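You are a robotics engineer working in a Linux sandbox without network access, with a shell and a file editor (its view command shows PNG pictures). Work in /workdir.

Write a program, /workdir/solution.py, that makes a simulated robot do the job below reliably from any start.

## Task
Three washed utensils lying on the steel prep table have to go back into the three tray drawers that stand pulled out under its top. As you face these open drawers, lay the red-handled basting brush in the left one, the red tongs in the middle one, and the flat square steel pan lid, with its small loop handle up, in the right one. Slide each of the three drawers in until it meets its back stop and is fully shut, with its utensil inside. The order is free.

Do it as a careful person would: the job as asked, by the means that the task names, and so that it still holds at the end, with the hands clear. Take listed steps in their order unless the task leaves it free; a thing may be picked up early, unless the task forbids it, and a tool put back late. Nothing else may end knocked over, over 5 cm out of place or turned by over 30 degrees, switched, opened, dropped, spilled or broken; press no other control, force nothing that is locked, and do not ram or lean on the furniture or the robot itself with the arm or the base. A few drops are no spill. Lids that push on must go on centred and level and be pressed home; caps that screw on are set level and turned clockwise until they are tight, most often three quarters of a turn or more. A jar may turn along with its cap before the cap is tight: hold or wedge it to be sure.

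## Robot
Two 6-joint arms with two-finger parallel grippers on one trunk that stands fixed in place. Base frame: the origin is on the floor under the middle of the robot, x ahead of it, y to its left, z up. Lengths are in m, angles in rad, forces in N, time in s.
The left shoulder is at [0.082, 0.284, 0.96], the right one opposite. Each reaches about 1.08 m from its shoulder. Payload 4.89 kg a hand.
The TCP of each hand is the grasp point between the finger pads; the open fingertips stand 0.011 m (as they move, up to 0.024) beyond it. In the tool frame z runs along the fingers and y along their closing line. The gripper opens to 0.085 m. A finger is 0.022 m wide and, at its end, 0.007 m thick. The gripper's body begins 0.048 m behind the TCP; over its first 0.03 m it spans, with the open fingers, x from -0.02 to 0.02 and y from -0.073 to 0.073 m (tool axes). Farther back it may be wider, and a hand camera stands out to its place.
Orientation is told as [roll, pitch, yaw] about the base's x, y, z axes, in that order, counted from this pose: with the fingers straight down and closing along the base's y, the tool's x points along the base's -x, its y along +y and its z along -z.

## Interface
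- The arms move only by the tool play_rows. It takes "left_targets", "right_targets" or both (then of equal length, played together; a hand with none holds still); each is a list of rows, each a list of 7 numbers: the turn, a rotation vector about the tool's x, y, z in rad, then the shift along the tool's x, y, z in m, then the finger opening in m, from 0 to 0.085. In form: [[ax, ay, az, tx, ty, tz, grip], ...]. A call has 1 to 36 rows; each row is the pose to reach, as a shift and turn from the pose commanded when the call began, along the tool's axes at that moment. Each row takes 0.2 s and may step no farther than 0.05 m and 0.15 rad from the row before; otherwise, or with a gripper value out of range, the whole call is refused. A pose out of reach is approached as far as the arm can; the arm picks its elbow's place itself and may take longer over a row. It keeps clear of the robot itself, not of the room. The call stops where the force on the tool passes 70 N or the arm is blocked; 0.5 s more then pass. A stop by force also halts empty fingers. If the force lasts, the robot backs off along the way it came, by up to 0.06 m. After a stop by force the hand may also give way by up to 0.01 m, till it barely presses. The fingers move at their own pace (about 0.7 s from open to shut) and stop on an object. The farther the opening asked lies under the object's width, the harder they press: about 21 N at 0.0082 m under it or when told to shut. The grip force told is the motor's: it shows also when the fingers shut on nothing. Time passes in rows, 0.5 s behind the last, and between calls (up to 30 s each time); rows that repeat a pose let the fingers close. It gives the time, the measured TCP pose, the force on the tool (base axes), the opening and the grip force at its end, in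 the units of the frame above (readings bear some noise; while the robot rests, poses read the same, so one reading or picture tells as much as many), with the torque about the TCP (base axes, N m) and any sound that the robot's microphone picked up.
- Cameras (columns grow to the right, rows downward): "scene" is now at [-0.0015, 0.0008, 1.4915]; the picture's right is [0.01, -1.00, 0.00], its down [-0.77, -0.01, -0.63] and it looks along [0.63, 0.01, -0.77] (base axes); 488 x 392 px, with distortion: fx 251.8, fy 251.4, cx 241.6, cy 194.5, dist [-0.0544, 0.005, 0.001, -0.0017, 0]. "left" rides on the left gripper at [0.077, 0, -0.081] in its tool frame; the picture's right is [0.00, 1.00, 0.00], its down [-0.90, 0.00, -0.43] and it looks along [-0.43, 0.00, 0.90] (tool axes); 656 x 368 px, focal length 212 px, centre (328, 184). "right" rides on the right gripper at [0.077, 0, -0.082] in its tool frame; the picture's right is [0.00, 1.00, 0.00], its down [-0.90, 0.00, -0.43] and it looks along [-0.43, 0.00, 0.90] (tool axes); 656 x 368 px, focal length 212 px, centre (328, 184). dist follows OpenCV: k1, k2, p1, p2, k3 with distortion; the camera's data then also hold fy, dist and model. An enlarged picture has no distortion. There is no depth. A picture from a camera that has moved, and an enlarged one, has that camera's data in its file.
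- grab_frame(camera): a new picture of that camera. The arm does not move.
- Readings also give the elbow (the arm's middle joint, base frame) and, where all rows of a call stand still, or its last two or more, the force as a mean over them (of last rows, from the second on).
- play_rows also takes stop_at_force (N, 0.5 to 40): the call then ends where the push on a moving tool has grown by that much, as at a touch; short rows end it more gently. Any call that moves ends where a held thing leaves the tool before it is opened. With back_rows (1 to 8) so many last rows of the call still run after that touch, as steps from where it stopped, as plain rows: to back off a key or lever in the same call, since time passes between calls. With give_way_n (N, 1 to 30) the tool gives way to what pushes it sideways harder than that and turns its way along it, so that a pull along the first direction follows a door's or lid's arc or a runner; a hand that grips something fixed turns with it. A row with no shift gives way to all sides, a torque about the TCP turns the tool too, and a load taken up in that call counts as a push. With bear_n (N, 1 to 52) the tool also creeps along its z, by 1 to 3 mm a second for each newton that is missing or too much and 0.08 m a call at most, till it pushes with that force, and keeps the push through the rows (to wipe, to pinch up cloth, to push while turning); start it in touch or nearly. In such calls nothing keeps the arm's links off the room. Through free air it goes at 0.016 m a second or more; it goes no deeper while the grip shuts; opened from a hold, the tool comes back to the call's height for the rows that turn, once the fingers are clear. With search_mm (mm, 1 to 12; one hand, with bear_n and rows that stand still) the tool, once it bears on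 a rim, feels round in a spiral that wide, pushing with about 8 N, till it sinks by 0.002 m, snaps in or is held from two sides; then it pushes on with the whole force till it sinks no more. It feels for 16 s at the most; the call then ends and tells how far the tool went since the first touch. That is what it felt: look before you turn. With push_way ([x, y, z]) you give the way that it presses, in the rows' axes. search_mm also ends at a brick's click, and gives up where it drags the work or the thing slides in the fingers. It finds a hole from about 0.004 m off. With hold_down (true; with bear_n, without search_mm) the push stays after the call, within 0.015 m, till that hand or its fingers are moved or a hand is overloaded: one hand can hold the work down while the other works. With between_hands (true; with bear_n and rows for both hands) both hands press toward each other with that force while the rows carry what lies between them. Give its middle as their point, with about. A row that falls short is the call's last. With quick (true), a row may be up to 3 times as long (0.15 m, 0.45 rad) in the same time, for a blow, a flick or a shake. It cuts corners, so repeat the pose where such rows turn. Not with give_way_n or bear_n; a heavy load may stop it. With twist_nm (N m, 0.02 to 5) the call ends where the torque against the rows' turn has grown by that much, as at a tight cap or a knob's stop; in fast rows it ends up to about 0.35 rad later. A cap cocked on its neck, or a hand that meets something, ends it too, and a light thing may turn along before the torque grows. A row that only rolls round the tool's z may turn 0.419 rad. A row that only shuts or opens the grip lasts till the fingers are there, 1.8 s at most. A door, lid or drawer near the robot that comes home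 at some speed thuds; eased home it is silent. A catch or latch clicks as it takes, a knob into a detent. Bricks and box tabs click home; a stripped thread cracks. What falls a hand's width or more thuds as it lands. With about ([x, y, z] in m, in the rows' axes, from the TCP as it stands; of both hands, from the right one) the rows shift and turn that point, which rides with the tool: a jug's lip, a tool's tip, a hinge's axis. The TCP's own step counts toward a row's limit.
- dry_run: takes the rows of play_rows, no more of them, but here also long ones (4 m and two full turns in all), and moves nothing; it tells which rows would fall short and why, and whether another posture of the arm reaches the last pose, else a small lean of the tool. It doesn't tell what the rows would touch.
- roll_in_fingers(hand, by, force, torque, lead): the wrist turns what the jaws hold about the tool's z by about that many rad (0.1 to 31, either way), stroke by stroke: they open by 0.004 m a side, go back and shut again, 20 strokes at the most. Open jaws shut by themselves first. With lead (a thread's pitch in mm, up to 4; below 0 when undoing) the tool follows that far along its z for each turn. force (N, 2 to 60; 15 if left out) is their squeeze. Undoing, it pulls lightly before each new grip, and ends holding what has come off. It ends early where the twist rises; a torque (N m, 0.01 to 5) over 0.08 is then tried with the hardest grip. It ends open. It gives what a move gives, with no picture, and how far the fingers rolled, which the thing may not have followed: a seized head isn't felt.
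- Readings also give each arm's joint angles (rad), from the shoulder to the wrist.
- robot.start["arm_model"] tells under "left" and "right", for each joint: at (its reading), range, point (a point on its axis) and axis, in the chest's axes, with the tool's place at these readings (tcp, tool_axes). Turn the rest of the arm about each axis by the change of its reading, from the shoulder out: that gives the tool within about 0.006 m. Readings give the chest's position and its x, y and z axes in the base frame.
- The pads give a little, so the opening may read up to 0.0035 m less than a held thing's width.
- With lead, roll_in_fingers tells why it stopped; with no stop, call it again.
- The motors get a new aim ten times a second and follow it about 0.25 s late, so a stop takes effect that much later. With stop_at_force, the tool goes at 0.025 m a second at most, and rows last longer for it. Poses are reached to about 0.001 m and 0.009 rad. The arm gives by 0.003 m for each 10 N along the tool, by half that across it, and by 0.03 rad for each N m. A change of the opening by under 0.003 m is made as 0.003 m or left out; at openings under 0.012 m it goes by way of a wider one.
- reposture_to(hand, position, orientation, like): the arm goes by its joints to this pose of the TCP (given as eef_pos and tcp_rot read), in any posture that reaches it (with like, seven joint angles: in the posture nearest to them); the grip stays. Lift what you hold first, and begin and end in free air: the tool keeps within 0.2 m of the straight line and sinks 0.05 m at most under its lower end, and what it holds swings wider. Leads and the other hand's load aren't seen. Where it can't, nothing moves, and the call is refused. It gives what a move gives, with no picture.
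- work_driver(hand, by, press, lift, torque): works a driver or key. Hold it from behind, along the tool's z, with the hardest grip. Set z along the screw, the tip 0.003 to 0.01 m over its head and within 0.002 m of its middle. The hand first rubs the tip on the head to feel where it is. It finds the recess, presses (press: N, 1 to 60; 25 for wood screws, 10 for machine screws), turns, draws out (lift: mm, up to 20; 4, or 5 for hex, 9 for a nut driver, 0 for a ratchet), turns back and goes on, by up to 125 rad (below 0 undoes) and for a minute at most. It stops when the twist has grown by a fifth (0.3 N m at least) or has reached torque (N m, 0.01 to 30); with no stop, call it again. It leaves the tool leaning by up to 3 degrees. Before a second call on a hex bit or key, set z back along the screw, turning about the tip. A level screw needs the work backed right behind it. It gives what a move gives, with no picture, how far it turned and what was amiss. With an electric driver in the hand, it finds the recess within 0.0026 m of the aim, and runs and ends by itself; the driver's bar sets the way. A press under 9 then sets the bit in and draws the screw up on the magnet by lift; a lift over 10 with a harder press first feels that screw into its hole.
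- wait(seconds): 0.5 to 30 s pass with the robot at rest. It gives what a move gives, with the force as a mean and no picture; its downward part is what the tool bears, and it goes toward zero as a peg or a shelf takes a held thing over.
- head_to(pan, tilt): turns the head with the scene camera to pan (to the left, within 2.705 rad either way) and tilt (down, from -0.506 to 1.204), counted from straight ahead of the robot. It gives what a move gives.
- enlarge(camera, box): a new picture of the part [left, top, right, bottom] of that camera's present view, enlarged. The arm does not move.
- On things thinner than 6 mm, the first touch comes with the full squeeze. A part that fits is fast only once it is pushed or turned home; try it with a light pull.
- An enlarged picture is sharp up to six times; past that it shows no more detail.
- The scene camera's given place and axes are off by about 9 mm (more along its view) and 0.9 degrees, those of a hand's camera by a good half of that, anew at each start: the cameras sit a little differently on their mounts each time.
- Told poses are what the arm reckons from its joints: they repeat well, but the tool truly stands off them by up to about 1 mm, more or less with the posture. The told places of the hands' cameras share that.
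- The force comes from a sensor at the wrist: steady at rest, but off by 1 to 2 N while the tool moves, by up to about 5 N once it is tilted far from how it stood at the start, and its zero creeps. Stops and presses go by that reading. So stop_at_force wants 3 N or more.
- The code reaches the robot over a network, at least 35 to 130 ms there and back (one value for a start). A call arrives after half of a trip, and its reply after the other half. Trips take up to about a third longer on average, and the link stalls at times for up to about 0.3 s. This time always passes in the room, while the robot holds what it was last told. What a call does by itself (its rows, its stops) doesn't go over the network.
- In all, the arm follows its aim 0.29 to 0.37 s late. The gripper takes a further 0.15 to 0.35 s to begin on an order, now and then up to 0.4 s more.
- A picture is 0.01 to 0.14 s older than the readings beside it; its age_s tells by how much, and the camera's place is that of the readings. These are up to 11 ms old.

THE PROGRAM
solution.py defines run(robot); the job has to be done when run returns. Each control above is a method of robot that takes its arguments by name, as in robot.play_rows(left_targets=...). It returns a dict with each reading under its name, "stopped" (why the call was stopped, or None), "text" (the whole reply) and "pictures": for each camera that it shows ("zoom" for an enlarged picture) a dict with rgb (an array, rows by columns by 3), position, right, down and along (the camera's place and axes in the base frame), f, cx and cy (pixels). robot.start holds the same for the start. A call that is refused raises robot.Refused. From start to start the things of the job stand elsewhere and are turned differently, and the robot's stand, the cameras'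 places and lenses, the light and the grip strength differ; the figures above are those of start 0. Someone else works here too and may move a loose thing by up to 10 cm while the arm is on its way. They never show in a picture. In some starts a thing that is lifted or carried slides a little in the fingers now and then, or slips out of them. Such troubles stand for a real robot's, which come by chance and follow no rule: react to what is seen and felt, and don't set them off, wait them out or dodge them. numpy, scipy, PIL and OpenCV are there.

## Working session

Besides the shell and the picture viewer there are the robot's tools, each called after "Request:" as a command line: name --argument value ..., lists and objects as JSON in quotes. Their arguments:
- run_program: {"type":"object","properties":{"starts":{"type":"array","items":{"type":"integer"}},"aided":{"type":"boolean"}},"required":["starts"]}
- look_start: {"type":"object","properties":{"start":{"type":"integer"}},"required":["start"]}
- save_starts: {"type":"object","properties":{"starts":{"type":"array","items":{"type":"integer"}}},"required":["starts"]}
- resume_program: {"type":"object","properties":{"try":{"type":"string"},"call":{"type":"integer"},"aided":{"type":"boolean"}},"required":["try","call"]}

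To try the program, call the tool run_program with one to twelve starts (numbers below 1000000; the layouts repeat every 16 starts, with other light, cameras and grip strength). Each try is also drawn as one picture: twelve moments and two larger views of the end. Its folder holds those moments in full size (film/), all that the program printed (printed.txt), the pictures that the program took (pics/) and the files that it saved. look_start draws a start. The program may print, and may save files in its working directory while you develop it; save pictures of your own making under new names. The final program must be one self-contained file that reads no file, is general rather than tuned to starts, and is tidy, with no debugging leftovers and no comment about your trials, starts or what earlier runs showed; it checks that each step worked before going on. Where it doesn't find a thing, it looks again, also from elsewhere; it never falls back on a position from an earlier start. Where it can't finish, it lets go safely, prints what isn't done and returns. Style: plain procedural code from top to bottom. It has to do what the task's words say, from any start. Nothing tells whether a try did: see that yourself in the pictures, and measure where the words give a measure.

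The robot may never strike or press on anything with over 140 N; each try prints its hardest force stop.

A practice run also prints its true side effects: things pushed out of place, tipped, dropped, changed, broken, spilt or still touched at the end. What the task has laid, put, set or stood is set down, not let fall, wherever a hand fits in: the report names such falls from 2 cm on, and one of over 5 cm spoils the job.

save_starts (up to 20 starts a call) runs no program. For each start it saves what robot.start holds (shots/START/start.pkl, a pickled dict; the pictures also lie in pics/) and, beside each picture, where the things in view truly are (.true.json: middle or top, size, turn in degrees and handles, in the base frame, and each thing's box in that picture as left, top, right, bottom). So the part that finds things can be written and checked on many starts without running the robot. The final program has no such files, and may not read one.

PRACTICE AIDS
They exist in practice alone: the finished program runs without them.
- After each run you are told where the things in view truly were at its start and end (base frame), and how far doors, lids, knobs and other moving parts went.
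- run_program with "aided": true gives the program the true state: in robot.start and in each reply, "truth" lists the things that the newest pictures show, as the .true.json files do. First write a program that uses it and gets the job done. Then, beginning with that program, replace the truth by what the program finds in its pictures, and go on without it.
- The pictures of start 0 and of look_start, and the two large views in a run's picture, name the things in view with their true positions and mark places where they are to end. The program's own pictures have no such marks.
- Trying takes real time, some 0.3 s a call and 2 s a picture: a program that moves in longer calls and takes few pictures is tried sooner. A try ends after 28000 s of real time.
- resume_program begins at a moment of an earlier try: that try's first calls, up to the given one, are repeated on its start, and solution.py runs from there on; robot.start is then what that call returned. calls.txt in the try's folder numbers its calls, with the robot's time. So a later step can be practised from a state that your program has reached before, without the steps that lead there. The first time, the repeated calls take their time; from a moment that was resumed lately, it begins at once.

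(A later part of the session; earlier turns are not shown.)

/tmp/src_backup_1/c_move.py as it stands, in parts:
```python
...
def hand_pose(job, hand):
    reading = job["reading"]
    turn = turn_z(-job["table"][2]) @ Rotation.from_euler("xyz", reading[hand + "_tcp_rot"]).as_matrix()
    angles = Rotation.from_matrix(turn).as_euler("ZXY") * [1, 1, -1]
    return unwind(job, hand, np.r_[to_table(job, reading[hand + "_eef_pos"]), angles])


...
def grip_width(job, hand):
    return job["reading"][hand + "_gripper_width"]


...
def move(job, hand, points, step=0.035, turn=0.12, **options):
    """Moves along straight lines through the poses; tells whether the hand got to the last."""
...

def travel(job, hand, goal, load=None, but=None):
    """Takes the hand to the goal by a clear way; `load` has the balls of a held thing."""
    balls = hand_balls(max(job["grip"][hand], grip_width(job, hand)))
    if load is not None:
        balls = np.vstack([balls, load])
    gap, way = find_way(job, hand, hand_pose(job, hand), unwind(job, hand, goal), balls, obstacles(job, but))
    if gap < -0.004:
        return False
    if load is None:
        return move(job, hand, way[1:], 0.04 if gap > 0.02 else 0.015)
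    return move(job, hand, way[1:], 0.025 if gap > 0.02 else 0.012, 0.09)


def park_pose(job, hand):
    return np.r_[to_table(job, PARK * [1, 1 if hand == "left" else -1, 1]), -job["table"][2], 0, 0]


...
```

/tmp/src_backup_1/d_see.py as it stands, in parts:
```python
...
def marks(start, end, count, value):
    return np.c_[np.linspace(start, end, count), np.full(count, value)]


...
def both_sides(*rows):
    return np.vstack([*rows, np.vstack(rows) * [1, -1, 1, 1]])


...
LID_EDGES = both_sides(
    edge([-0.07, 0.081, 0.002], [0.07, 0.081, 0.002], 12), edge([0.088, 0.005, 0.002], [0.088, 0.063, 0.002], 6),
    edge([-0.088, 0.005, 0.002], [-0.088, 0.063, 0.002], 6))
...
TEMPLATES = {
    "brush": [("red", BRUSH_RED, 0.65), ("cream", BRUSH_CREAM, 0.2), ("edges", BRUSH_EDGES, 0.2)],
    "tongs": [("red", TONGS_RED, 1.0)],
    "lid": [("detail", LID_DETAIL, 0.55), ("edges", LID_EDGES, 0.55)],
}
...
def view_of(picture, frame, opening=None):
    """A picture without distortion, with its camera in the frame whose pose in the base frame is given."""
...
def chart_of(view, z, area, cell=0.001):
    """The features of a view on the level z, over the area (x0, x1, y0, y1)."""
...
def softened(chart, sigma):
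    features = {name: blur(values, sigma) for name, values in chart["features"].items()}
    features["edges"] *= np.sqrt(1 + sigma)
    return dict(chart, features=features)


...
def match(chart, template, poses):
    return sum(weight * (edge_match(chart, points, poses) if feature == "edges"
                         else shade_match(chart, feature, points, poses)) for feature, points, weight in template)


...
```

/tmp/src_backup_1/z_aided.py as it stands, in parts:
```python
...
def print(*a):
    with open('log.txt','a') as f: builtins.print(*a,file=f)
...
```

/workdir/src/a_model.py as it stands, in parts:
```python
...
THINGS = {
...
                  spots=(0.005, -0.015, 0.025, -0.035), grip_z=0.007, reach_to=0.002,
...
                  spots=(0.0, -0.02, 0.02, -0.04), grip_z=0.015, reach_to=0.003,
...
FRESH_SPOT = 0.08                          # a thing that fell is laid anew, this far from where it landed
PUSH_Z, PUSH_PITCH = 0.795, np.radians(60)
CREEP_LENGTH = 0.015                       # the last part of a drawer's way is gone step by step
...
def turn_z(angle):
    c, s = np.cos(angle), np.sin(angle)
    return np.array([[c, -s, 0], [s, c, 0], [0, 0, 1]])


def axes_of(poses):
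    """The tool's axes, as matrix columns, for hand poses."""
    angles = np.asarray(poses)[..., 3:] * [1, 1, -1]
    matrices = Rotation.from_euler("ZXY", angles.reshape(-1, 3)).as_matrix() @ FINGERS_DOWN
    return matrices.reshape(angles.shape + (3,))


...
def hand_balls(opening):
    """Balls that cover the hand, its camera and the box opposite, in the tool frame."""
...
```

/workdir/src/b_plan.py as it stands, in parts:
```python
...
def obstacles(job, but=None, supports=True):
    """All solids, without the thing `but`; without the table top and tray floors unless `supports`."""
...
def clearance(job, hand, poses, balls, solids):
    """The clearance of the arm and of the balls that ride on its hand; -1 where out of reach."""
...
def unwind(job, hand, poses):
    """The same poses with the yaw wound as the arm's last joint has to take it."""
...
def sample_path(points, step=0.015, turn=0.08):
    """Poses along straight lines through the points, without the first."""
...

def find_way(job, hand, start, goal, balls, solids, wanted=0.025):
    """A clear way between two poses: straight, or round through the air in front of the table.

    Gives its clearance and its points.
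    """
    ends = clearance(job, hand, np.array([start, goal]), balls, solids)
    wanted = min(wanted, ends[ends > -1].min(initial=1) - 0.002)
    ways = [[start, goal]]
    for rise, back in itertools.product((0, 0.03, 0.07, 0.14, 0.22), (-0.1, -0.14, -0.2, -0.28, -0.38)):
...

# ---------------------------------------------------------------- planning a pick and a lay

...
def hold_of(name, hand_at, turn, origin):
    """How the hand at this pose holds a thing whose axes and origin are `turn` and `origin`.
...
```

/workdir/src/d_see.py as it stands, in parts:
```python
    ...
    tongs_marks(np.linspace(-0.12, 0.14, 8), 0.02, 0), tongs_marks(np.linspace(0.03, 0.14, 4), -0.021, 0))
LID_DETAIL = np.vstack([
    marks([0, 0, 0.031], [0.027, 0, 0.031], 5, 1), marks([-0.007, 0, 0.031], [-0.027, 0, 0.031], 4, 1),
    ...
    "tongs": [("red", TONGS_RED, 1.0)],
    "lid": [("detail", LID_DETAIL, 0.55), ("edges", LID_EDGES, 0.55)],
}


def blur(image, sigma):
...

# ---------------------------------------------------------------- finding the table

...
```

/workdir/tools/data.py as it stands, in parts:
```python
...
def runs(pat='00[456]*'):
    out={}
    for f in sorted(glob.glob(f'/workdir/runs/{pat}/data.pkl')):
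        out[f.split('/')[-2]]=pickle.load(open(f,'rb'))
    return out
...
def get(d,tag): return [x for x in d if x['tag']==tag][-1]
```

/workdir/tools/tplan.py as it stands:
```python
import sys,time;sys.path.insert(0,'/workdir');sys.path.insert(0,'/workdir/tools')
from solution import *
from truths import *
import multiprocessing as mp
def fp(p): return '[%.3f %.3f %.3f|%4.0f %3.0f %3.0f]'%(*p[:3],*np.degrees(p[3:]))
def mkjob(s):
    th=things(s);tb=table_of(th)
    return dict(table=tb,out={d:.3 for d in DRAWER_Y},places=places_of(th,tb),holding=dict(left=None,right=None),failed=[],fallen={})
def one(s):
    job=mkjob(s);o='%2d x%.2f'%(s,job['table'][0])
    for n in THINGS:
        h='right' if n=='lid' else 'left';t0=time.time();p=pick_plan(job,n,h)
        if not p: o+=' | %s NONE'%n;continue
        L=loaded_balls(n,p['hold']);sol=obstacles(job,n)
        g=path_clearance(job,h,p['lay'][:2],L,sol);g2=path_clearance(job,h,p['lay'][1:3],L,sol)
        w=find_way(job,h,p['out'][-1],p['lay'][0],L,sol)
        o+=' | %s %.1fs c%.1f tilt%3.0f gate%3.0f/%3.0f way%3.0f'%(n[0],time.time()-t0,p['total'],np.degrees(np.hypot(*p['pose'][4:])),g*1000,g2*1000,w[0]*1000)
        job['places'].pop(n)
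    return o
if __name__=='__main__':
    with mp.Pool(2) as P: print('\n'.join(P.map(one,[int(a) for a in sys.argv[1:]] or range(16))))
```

```bash
cd /workdir; python3 - <<'E'
s=open('src/b_plan.py').read()
a=s.index('def find_way(');b=s.index('# ---------------------------------------------------------------- planning a pick')
s=s[:a]+'''def find_way(job, hand, start, goal, balls, solids):
    """A clear way between two poses: straight, or round through the air in front of the table.

    The clearance that is asked for grows from what the two ends have to 25 mm. Gives the way's
    least clearance and its points, or None.
    """
    ends = np.array([start, goal])
    end_gaps = np.maximum(clearance(job, hand, ends, balls, solids), -0.02)
    ways = [[start, goal]]
    for back, rise in itertools.product((-0.1, -0.14, -0.2, -0.28, -0.38), (0, 0.03, 0.07, 0.14, 0.22)):
        height = max(min(start[2], goal[2]), TOP_Z + 0.04) + rise
        first, second = start.copy(), goal.copy()
        for point in (first, second):
            point[0], point[2] = min(point[0], back), max(point[2], height)
        lifted = np.r_[start[:2], first[2], start[3:]]
        over = np.r_[goal[:2], second[2], goal[3:]]
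        drawn = np.r_[first[:2], start[2:]]
        upright = [np.r_[point[:4], 0, 0] for point in (first, second)]
        ways += [[start, first, second, goal], [start, lifted, first, second, over, goal],
                 [start, first, np.r_[first[:3], second[3:]], second, goal],
                 [start, first, np.r_[second[:3], first[3:]], second, goal], [start, drawn, first, second, over, goal]]
        if job["holding"][hand] is None:
            ways += [[start, first, *upright, second, goal], [start, *upright, goal]]
    best = None
    for number, way in enumerate(ways):
        poses = sample_path(way)
        gaps = clearance(job, hand, poses, balls, solids)
        apart = np.linalg.norm((poses[:, None] - ends) * [1, 1, 1, 0.1, 0.1, 0.1], axis=2)
        lack = np.max(np.minimum(0.025, np.min(end_gaps + 0.1 * apart, 1)) - gaps)
        if gaps.min() > min(0.003, end_gaps.min() - 0.004) and (not best or lack + 1e-4 * number < best[0]):
            best = (lack + 1e-4 * number, gaps.min(), way)
        if best and best[0] < 0.002 + 1e-4 * number:
            break
    return best and best[1:]


'''+s[b:]
open('src/b_plan.py','w').write(s)
s=open('src/c_move.py').read()
a=s.index('def travel(');b=s.index('def park_pose(')
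s=s[:a]+'''def travel(job, hand, goal, but=None):
    """Takes the hand, with what it holds, to the goal by a clear way; feels its way where that is narrow."""
    balls, held = hand_balls(max(job["grip"][hand], grip_width(job, hand))), job["holding"][hand]
    if held:
        balls = np.vstack([balls, held["balls"]])
    found = find_way(job, hand, hand_pose(job, hand), unwind(job, hand, goal), balls, obstacles(job, but))
    if not found:
        return False
    gap, way = found
    if gap < 0.012:
        return move(job, hand, way[1:], 0.005, 0.05, stop_at_force=TOUCH_ON_THE_WAY)
    return move(job, hand, way[1:], 0.02, 0.09) if held or gap < 0.02 else move(job, hand, way[1:], 0.04)


'''+s[b:]
open('src/c_move.py','w').write(s)
s=open('src/a_model.py').read()
s=s.replace('PUSH_Z, PUSH_PITCH','TOUCH, TOUCH_ON_THE_WAY = 6, 12            # forces at which a careful move stops\nPUSH_Z, PUSH_PITCH',1)
open('src/a_model.py','w').write(s)
s=open('tools/tplan.py').read()
s=s.replace("w=find_way(job,h,p['out'][-1],p['lay'][0],L,sol)","job['holding'][h]=p['hold'];w=find_way(job,h,p['out'][-1],p['lay'][0],L,sol) or (-1,[]);job['holding'][h]=None")
s=s.replace("way%3.0f'%","way%3.0f(%d)'%").replace("w[0]*1000)","w[0]*1000,len(w[1]))")
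open('tools/tplan.py','w').write(s)

s=open('src/d_see.py').read()
s=s.replace('''LID_DETAIL = np''','''SHUT_TONGS_RED = both_sides(
    marks([-0.082, 0.006, 0.016], [0.051, 0.005, 0.016], 10, 1), marks([0.1, 0.003, 0.016], [0.148, 0.001, 0.016], 4, 1),
    marks([-0.118, 0.005, 0.02], [-0.105, 0.005, 0.024], 2, 1), marks([-0.132, 0.003, 0.016], [-0.092, 0.006, 0.02], 2, 0),
    marks([0.062, 0.004, 0.016], [0.088, 0.003, 0.016], 3, 0), marks([0.163, 0.001, 0.016], [0.175, 0.001, 0.016], 2, 0),
    marks([-0.12, 0.018, 0.016], [0.14, 0.018, 0.016], 9, 0))
LID_DETAIL = np''',1)
s=s.replace('''("edges", LID_EDGES, 0.55)],
}
''','''("edges", LID_EDGES, 0.55)],
}
HELD_TEMPLATES = dict(TEMPLATES, tongs=[("red", SHUT_TONGS_RED, 1.0)])
''')
s=s.replace('''# ---------------------------------------------------------------- finding the table''','''def hold_in_view(view, name, hand_at, hold):
    """How far a held thing is seen to have slid and tipped in the fingers, and by how much that fits better."""
    axes = axes_of(hand_at)
    turn, origin = axes @ hold["turn"], hand_at[:3] + axes @ hold["origin"]
    pads = hand_at[:3] + 0.012 * axes[:, 2]
    chart = softened(chart_of(view, pads[2], np.add(np.repeat(pads[:2], 2), [-0.22, 0.22, -0.22, 0.22])), 1)
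    changes = np.array(list(itertools.product(
        np.arange(-0.07, 0.0701, 0.0025), (-0.004, -0.002, 0, 0.002, 0.004), (-0.004, 0, 0.004, 0.008),
        np.arange(-0.48, 0.481, 0.04))))
    tips = Rotation.from_rotvec(changes[:, 3:] * turn[:, 1])
    origins = pads + tips.apply(origin - pads + changes[:, :3] * [1, 1, -1] @ turn.T)
    poses = np.c_[origins, (tips * Rotation.from_matrix(turn)).as_euler("ZXY")]
    scores = match(chart, HELD_TEMPLATES[name], poses)
    best = np.argmax(scores)
    still = np.all(np.abs(changes[:, [0, 3]]) < [0.011, 0.09], 1)
    return changes[best], scores[best], scores[still].max(), poses[best]


# ---------------------------------------------------------------- finding the table''')
open('src/d_see.py','w').write(s)
E
python3 tools/build.py; python3 tools/tplan.py | cut -c1-170; cat > tools/thold.py <<'E'
import sys,time;sys.path.insert(0,'/workdir')
from data import *
from solution import *
np.set_printoptions(precision=0,suppress=True,linewidth=200)
R=runs()
for n in THINGS:
  print(n)
  for k,d in R.items():
    job=dict(table=d[0]['table']);x=get(d,'lift_'+n);h=x['cam'];job['reading']=x['reading'];hp=hand_pose(job,h);pl=x['places'][n]
    hold=hold_of(n,hp,turn_z(pl[3]),pl[:3]);o='%-12s'%k
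    for t in('lift','over'):
        x=get(d,t+'_'+n);job['reading']=x['reading'];v=view_of(x['pic'],np.r_[x['table'][:2],0,0,0,0],x['grip'])
        c,q,q0,_=hold_in_view(v,n,hand_pose(job,h),hold)
        o+=' | %4.0f %3.0f %3.0f %4.0f q%.2f +%.2f'%(*(c*[1000,1000,1000,57.3]),q,q-q0)
    print(o,'fwd' if hold['turn'][0,0]<0 else 'rev')
E
cd tools; python3 thold.py
```

```text
 0 x0.88 | b 0.6s c0.7 tilt 10 gate 25/ 25 way 13(4) | t 2.9s c1.0 tilt 20 gate 30/ 25 way 13(4) | l 0.3s c0.4 tilt 20 gate 40/ 44 way 21(4)
 1 x0.83 | b 1.1s c0.8 tilt  5 gate 21/ 21 way 20(4) | t 3.0s c1.1 tilt 15 gate 28/ 29 way 13(4) | l 0.3s c0.2 tilt 10 gate 40/ 44 way 21(4)
 2 x0.83 | b 1.7s c1.0 tilt  0 gate 23/ 24 way  9(2) | t 2.6s c1.5 tilt 15 gate 25/ 25 way -3(4) | l 0.3s c0.2 tilt 10 gate 32/ 44 way 22(4)
 3 x0.88 | b 1.0s c0.7 tilt 10 gate 25/ 25 way 20(4) | t 1.5s c1.3 tilt 30 gate 31/ 27 way 24(4) | l 0.4s c0.5 tilt 21 gate 37/ 44 way 20(5)
 4 x0.93 | b 1.4s c0.9 tilt 10 gate 25/ 26 way 20(4) | t 1.3s c1.1 tilt 25 gate 31/ 30 way 27(4) | l 0.3s c0.8 tilt 30 gate 32/ 37 way 21(4)
 5 x0.88 | b 1.0s c0.7 tilt 10 gate 25/ 25 way 20(4) | t 2.7s c1.1 tilt 15 gate 28/ 29 way 13(4) | l 0.3s c0.4 tilt 17 gate 39/ 44 way 21(4)
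 6 x0.88 | b 0.6s c0.8 tilt 15 gate 26/ 26 way 29(6) | t 2.8s c1.6 tilt 35 gate 32/ 24 way 10(4) | l 0.3s c0.4 tilt 17 gate 39/ 44 way 21(4)
 7 x0.93 | b 1.4s c1.2 tilt 30 gate 31/ 30 way 19(4) | t 2.6s c1.7 tilt 35 gate 31/ 24 way 18(5) | l 0.3s c0.6 tilt 25 gate 35/ 44 way 21(4)
 8 x0.73 | b 1.5s c0.6 tilt  0 gate 22/ 22 way 20(4) | t 1.5s c1.1 tilt  0 gate 16/ 17 way 23(4) | l 0.4s c0.1 tilt  0 gate 40/ 44 way 22(4)
 9 x0.88 | b 1.7s c0.8 tilt 10 gate 23/ 23 way 20(4) | t 3.3s c1.3 tilt 15 gate 30/ 25 way 24(4) | l 0.3s c0.4 tilt 16 gate 37/ 44 way 21(4)
10 x0.83 | b 1.3s c0.7 tilt  0 gate 24/ 25 way 20(4) | t 3.5s c1.3 tilt 25 gate 29/ 26 way 24(4) | l 0.3s c0.3 tilt 12 gate 39/ 44 way 21(4)
11 x0.88 | b 0.5s c0.7 tilt 10 gate 25/ 25 way 20(4) | t 3.1s c1.1 tilt 15 gate 28/ 29 way 25(5) | l 0.3s c0.5 tilt 18 gate 37/ 44 way 21(4)
12 x0.83 | b 2.3s c1.0 tilt 10 gate 25/ 26 way 20(4) | t 4.0s c1.3 tilt 25 gate 29/ 26 way -2(5) | l 0.3s c0.2 tilt  7 gate 39/ 44 way 21(4)
13 x0.73 | b 1.1s c0.6 tilt  0 gate 22/ 22 way 20(4) | t 1.6s c1.1 tilt 15 gate 28/ 29 way 13(4) | l 0.3s c0.0 tilt  0 gate 33/ 44 way 21(4)
14 x0.88 | b 1.5s c0.7 tilt  0 gate 22/ 22 way 14(4) | t 2.8s c1.7 tilt 30 gate 31/ 27 way 23(4) | l 0.3s c0.5 tilt 18 gate 37/ 44 way 21(4)
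15 x0.98 | b 0.9s c1.2 tilt 25 gate 37/ 33 way 20(4) | t 2.7s c2.3 tilt 35 gate 28/ 27 way 20(5) | l 0.2s c1.5 tilt 40 gate 28/ 43 way 21(4)
brush
004_start0   |   15   0   8   -0 q0.63 +0.04 |   23   0   8    2 q0.58 +0.04 fwd
005_start14  |   18   0   8    2 q0.50 +0.01 |   23   0   8    5 q0.56 +0.02 fwd
005_start15  |   18   2   8   -2 q0.54 +0.03 |   20   2   0   11 q0.51 +0.02 fwd
005_start2   |  -37   0   8  -28 q0.51 +0.03 |  -35   2   8  -25 q0.50 +0.01 fwd
005_start4   |   20   2   4   -0 q0.59 +0.06 |   20   2  -4    5 q0.55 +0.06 fwd
005_start7   |    0  -2   0    2 q0.74 +0.00 |    5   0  -4   -0 q0.69 +0.00 rev
005_start8   |   20   0   8    2 q0.61 +0.04 |   23  -2   8    5 q0.56 +0.02 fwd
006_start1   |    0   0   4   -2 q0.70 +0.00 |   -2   2   8   -2 q0.70 +0.00 rev
006_start10  |    0  -2   4   -2 q0.67 +0.00 |    0   0   4   -2 q0.69 +0.00 rev
006_start11  |   18   2   8   -0 q0.59 +0.00 |   20   2   8    2 q0.51 +0.02 fwd
006_start12  |    0   0   8   -2 q0.63 +0.00 |    8   2   8    2 q0.64 +0.00 fwd
006_start13  |   20   0   8    5 q0.61 +0.03 |   25  -2   8    7 q0.57 +0.03 fwd
006_start3   |   -5  -2   4   -2 q0.64 +0.00 |    3   0   8   -2 q0.58 +0.00 fwd
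006_start5   |   18   0   8   -5 q0.63 +0.01 |   28   2   8   -0 q0.61 +0.05 fwd
006_start6   |   13   0   8   -2 q0.62 +0.00 |   13   2   8   -2 q0.56 +0.02 fwd
006_start9   |    3   2   4   -0 q0.71 +0.00 |   -2   4   8   -0 q0.72 +0.00 rev
tongs
004_start0   |    0   4  -4  -18 q0.44 +0.07 |   -2   4   0   -5 q0.38 +0.00 fwd
005_start14  |   -7   2  -4   -0 q0.37 +0.00 |    3   0  -4  -21 q0.43 +0.07 rev
005_start15  |  -12   2   8   25 q0.36 +0.00 |   -7   4  -4    5 q0.38 +0.00 fwd
005_start2   |   15   4   8   23 q0.33 +0.01 |   15   4   8   21 q0.32 +0.04 rev
005_start4   |   18   0   0   28 q0.32 +0.17 |   20   0   0   25 q0.33 +0.17 fwd
005_start7   |   10   4   8   16 q0.07 +0.05 |  -10   4   0  -28 q0.11 +0.06 rev
005_start8   |  -12   4   8  -18 q0.42 +0.05 |  -25   4   8  -23 q0.44 +0.02 fwd
006_start1   |   -2   4  -4  -14 q0.45 +0.03 |  -12   4   8  -18 q0.42 +0.03 fwd
006_start10  |  -57   4   0  -16 q0.41 +0.12 |  -55   4   0  -16 q0.38 +0.07 fwd
006_start11  |   48   4   0   28 q0.29 +0.06 |   48   4   0   28 q0.25 +0.07 fwd
006_start12  |  -15   4   4    9 q0.38 +0.03 |   10   4  -4  -25 q0.40 +0.07 rev
006_start13  |  -17   4   4  -25 q0.45 +0.07 |  -22   4   8  -28 q0.42 +0.00 fwd
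006_start3   |   -7   4  -4    7 q0.34 +0.02 |    3   2   0  -23 q0.43 +0.11 rev
006_start5   |   -2   4  -4   -5 q0.43 +0.00 |   -2   4  -4   -2 q0.41 +0.00 fwd
006_start6   |    3  -2  -4  -16 q0.37 +0.04 |    3   4  -4  -14 q0.39 +0.07 rev
006_start9   |  -12   2  -4  -28 q0.43 +0.04 |  -40   0  -4  -25 q0.44 +0.04 fwd
lid
004_start0   |   18   0   4   25 q0.49 +0.03 |   38   4   0    2 q0.57 +0.06 rev
005_start14  |    3  -4   0   -0 q0.57 +0.00 |    3  -4   0   -0 q0.57 +0.00 fwd
005_start15  |  -10   2   8  -21 q0.46 +0.02 |   -5   4   4   -0 q0.59 +0.00 rev
005_start2   |    5   4   0    2 q0.58 +0.00 |    5   0  -4    2 q0.62 +0.00 rev
005_start4   |   15   0   8   16 q0.45 +0.05 |   10   4   0   16 q0.61 +0.02 rev
005_start7   |    0  -4   8   -2 q0.49 +0.00 |    3   0  -4    2 q0.60 +0.00 fwd
005_start8   |   -5  -4   4  -14 q0.54 +0.01 |    3  -4   0   -5 q0.64 +0.00 fwd
006_start1   |   -2   0   4   -0 q0.54 +0.00 |   -2   0   4   -0 q0.60 +0.00 fwd
006_start10  |  -15   0   8  -16 q0.56 +0.04 |   -5   2  -4   -2 q0.61 +0.00 fwd
006_start11  |    5  -4   0   -0 q0.60 +0.00 |   10  -2   8   11 q0.60 +0.03 rev
006_start12  |   -2   0   0   -5 q0.59 +0.00 |   -2   0   0   -2 q0.63 +0.00 fwd
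006_start13  |   -5  -2   0   -2 q0.58 +0.00 |   -7  -4   0   -5 q0.57 +0.00 fwd
006_start3   |   -7   4   4   -2 q0.60 +0.00 |  -12   0   4  -16 q0.60 +0.01 fwd
006_start5   |   -7   0   4   -5 q0.55 +0.00 |   -2   0   4   -2 q0.58 +0.00 fwd
006_start6   |    5   0   0    2 q0.55 +0.00 |   15   2  -4   21 q0.56 +0.00 rev
006_start9   |    3   4   4   -0 q0.59 +0.00 |    3   4   4   -0 q0.66 +0.00 rev
```

```bash
cd /workdir; ls; ls src tools; wc -l src/*.py; cat src/a_model.py
```

```text
log.txt
pics
runs
shots
solution.py
src
start0
tools
views
src:
a_model.py
b_plan.py
c_move.py
d_see.py
z_aided.py

tools:
build.py
data.py
dev.py
mont.py
summ.py
tdbg.py
tedges.py
tfeat.py
thold.py
tmount.py
tplan.py
truths.py
tsee.py
ttable.py
  186 src/a_model.py
  326 src/b_plan.py
   74 src/c_move.py
  271 src/d_see.py
  106 src/z_aided.py
  963 total
"""Lay the brush, the tongs and the pan lid in their drawers, then shut the drawers.

All planning is done in the table frame: its origin is on the floor under the table's front
edge, at the middle drawer; x points into the table, y to the left, z up.
A hand pose is [x, y, z, yaw, roll, pitch]; a positive pitch points the fingers forward.
"""
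import itertools

import cv2
import numpy as np
from scipy.optimize import minimize
from scipy.spatial.transform import Rotation

# ---------------------------------------------------------------- the work station

TOP_Z, UNDER_Z, TRAY_Z, RIM_Z, FRONT_TOP_Z = 0.88, 0.84, 0.719, 0.818, 0.835
TABLE_LEFT = 0.77
DRAWER_Y = {"left": 0.457, "middle": 0.0, "right": -0.457}
DRAWER_OUT = 0.30
SHUT_FRONT_X = 0.024
TRAY_HALF = 0.2

# Solids are rounded boxes: x, y and z ranges, and a radius added all round.
TABLE_SOLID = (0.0, 0.8, -1.6, TABLE_LEFT, UNDER_Z, TOP_Z, 0)
FIXTURES = [
    (0.03, 0.8, -1.6, -0.68, 0.68, UNDER_Z, 0),      # the next drawer, which stays shut
    (-0.02, 0.03, -1.1, -0.8, 0.75, 0.77, 0),        # its handle
    (0.29, 0.7, 0.28, 0.77, 0.895, 1.15, 0),         # microwave
    (0.25, 0.29, 0.42, 0.44, 0.95, 1.11, 0.005),     # its handle
    (0.275, 0.29, 0.315, 0.36, 0.95, 1.10, 0),       # its dials
    (0.45, 0.45, 0.085, 0.085, 0.8, 1.2, 0.17),      # cooker
    (0.37, 0.7, -0.72, -0.15, TOP_Z, 1.09, 0),       # toaster and blender
    (0.24, 0.7, -1.3, -0.80, TOP_Z, 1.17, 0),        # vacuum sealer
    (0.05, 0.15, -1.1, -0.87, TOP_Z, 1.01, 0),       # jars
    (0.145, 0.255, -0.835, -0.722, TOP_Z, 0.895, 0),  # bread
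    (0.14, 0.14, -0.149, -0.149, 0.94, 1.0, 0.117),  # salad spinner
    (0.015, 0.08, -0.215, -0.13, 0.98, 1.14, 0),     # its crank
    (0.04, 0.085, 0.003, 0.113, TOP_Z, 0.912, 0),    # radishes
    (0.10, 0.10, 0.27, 0.27, 0.89, 0.96, 0.042),     # mug
    (0.10, 0.10, 0.205, 0.24, 0.905, 0.955, 0.008),  # its handle
]
# One drawer as it stands shut, y counted from its middle.
DRAWER_SOLIDS = [
    (SHUT_FRONT_X, 0.044, -0.216, 0.216, 0.70, FRONT_TOP_Z, 0),
    (-0.012, 0.024, -0.068, 0.068, 0.76, 0.76, 0.006),
    (0.04, 0.49, 0.2, 0.21, 0.71, RIM_Z, 0),
    (0.04, 0.49, -0.21, -0.2, 0.71, RIM_Z, 0),
]
TRAY_SOLID = (0.04, 0.49, -TRAY_HALF, TRAY_HALF, 0.70, TRAY_Z, 0)
DRAWER_CONTENTS = {
    "left": [
        (0.155, 0.28, -0.167, -0.133, TRAY_Z, 0.739, 0),   # scraper
        (0.28, 0.365, -0.19, -0.11, TRAY_Z, 0.733, 0),
        (0.075, 0.255, 0.037, 0.063, TRAY_Z, 0.738, 0),    # turner
        (0.255, 0.435, 0.013, 0.087, TRAY_Z, 0.726, 0),
        (0.067, 0.415, 0.12, 0.185, TRAY_Z, 0.732, 0),     # spatula
    ],
    "middle": [
        (0.125, 0.27, 0.117, 0.143, TRAY_Z, 0.747, 0),     # whisk
        (0.29, 0.39, 0.13, 0.13, 0.745, 0.745, 0.028),
        (0.115, 0.33, -0.132, -0.108, TRAY_Z, 0.755, 0),   # ladle
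        (0.33, 0.425, -0.161, -0.079, TRAY_Z, 0.806, 0),
    ],
    "right": [],
}

# ---------------------------------------------------------------- the three utensils
# Each lies on z = 0 of its own frame, with x along its length. It is modelled by balls.


def ball_row(start, end, count, radius):
    return np.c_[np.linspace(start, end, count), np.full(count, radius)]


def tongs_balls(spread):
    arms = [ball_row([-0.09, s * 0.006, 0.015], [0.15, s * spread, 0.015], 12, 0.006) for s in (1, -1)]
    return np.vstack(arms + [ball_row([-0.118, 0, 0.015], [-0.105, 0, 0.015], 2, 0.012)])


BRUSH_BALLS = np.vstack([ball_row([-0.112, 0, 0.007], [0.04, 0, 0.007], 9, 0.009)]
                        + [ball_row([0.056, s, 0.007], [0.113, s, 0.007], 4, 0.008) for s in (0.016, -0.016)])
LID_BALLS = np.array([[x, y, 0.004, 0.004] for x in np.linspace(-0.083, 0.083, 5)
                      for y in np.linspace(-0.076, 0.076, 5)])

# spots: where along x it may be gripped, the best first; reach_to: how far over its support
# the lowest finger corner ends; width: the least and the most that the closed hand then reads.
THINGS = {
    "brush": dict(drawer="left", balls=BRUSH_BALLS, held=BRUSH_BALLS,
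                  spots=(0.005, -0.015, 0.025, -0.035), grip_z=0.007, reach_to=0.002,
                  opening=0.042, width=(0.011, 0.024), max_roll=0, period=2 * np.pi),
    "tongs": dict(drawer="middle", balls=tongs_balls(0.035), held=tongs_balls(0.02),
                  spots=(0.0, -0.02, 0.02, -0.04), grip_z=0.015, reach_to=0.003,
                  opening=0.064, width=(0.008, 0.045), max_roll=0, period=2 * np.pi),
    "lid": dict(drawer="right", balls=LID_BALLS, held=LID_BALLS,
                spots=(0.0,), grip_z=0.031, reach_to=0.012,
                opening=0.036, width=(0.002, 0.014), max_roll=45, period=np.pi),
}

# ---------------------------------------------------------------- the robot

SHOULDER = np.array([0.06, 0.42, 0.96])   # of the left arm; the right arm mirrors it
UPPER_ARM, FOREARM, WRIST_SIDE, WRIST_LINK, HAND_LENGTH = 0.425, 0.392, 0.134, 0.1, 0.242
FINGERS_DOWN = np.diag([-1.0, 1.0, -1.0])
ELBOW_RANGE = (0.25, 2.6)
LAST_JOINT_LIMIT = 3.0
ARM_RADIUS = 0.044
OPEN = 0.085
CAMERA_AT = np.array([0.077, 0, -0.081])   # in the tool frame
CAMERA_AXES = np.array([[0, 1, 0], [-0.903, 0, -0.43], [-0.43, 0, 0.903]])   # right, down, along
SIGHT_ANGLE = 0.2                          # from the fingers' direction to the middle of the free view
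PARK = np.array([0.42, 0.68, 1.15])        # of the left hand in the base frame, out of the head's view
LOOK_BACK = 0.12                           # how far before a grasp the hand stops for a close look
FRESH_SPOT = 0.08                          # a thing that fell is laid anew, this far from where it landed
TOUCH, TOUCH_ON_THE_WAY = 6, 12            # forces at which a careful move stops
PUSH_Z, PUSH_PITCH = 0.795, np.radians(60)
CREEP_LENGTH = 0.015                       # the last part of a drawer's way is gone step by step


def wrap(angle):
    return (angle + np.pi) % (2 * np.pi) - np.pi


def turn_z(angle):
    c, s = np.cos(angle), np.sin(angle)
    return np.array([[c, -s, 0], [s, c, 0], [0, 0, 1]])


def axes_of(poses):
    """The tool's axes, as matrix columns, for hand poses."""
    angles = np.asarray(poses)[..., 3:] * [1, 1, -1]
    matrices = Rotation.from_euler("ZXY", angles.reshape(-1, 3)).as_matrix() @ FINGERS_DOWN
    return matrices.reshape(angles.shape + (3,))


def tip_length(opening):
    """How far the fingertips stand beyond the TCP."""
    return np.interp(opening, [0, 0.02, 0.04, 0.06, 0.085], [0.0243, 0.0243, 0.0226, 0.019, 0.011])


def finger_corners(opening):
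    return np.array([[x, s * (opening / 2 + d), tip_length(opening), 0]
                     for x in (-0.011, 0.011) for s in (1, -1) for d in (0, 0.007)])


def hand_balls(opening):
    """Balls that cover the hand, its camera and the box opposite, in the tool frame."""
    half, tip = opening / 2, tip_length(opening)
    fingers = [[[0, s * (half + 0.002), tip - 0.022, 0.011], [0, s * (half + 0.014), tip - 0.05, 0.018],
                [0, s * (0.05 + half / 6), -0.075, 0.018]] for s in (1, -1)]
    body = [[0, 0, -0.07, 0.024], [0.083, 0, -0.094, 0.022], [0.055, 0, -0.11, 0.013],
            [-0.043, 0, -0.088, 0.02], [-0.043, 0, -0.112, 0.02]]
    return np.vstack([finger_corners(opening), *fingers, body, ball_row([0, 0, -0.11], [0, 0, -0.265], 6, 0.041)])


def solve_arm(table, hand, poses):
    """Inverse kinematics for an array of poses.

    Gives which poses are in reach, the last joint's angle, and balls that cover wrist and forearm.
    """
    mirror = np.array([1, 1 if hand == "left" else -1, 1])
    to_arm = mirror[:, None] * turn_z(table[2])
    offset = mirror * [table[0], table[1], 0] - SHOULDER
    axes = to_arm @ axes_of(poses)
    tool_x, tool_z = axes[..., 0], axes[..., 2]
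    outer = poses[..., :3] @ to_arm.T + offset - HAND_LENGTH * tool_z
    radius = np.maximum(np.hypot(outer[..., 0], outer[..., 1]), WRIST_SIDE)
    swing = np.arctan2(outer[..., 1], outer[..., 0]) + np.arcsin(WRIST_SIDE / radius)
    ahead = np.stack([np.cos(swing), np.sin(swing), 0 * swing], -1)
    side = np.cross([0, 0, 1], ahead)
    link = np.cross(tool_z, side)
    bend = np.linalg.norm(link, axis=-1)
    link /= np.maximum(bend, 1e-6)[..., None]
    inner = outer - WRIST_LINK * link
    out, up = np.sum(inner * ahead, -1), inner[..., 2]
    cosine = (out ** 2 + up ** 2 - UPPER_ARM ** 2 - FOREARM ** 2) / (2 * UPPER_ARM * FOREARM)
    elbow = np.arccos(np.clip(cosine, -1, 1))
    lean = np.arctan2(out, up) - np.arctan2(FOREARM * np.sin(elbow), UPPER_ARM + FOREARM * np.cos(elbow))
    last = np.arctan2(np.sum(tool_x * np.cross(tool_z, link), -1), -np.sum(tool_x * link, -1))
    reached = ((elbow > ELBOW_RANGE[0]) & (elbow < ELBOW_RANGE[1]) & (bend > 0.45) & (out > 0.22)
               & (np.abs(last) < LAST_JOINT_LIMIT))
    wrist = inner + 0.127 * side
    joint = UPPER_ARM * (np.sin(lean)[..., None] * ahead + np.cos(lean)[..., None] * [0, 0, 1]) - 0.007 * side
    centres = [inner + 0.05 * link, inner, inner - 0.02 * link, inner + 0.06 * side, wrist + 0.02 * side]
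    centres += [wrist + share * (joint - wrist) for share in (0, 0.15, 0.3, 0.45, 0.6)]
    return reached, last, (np.stack(centres, -2) - offset) @ to_arm
```

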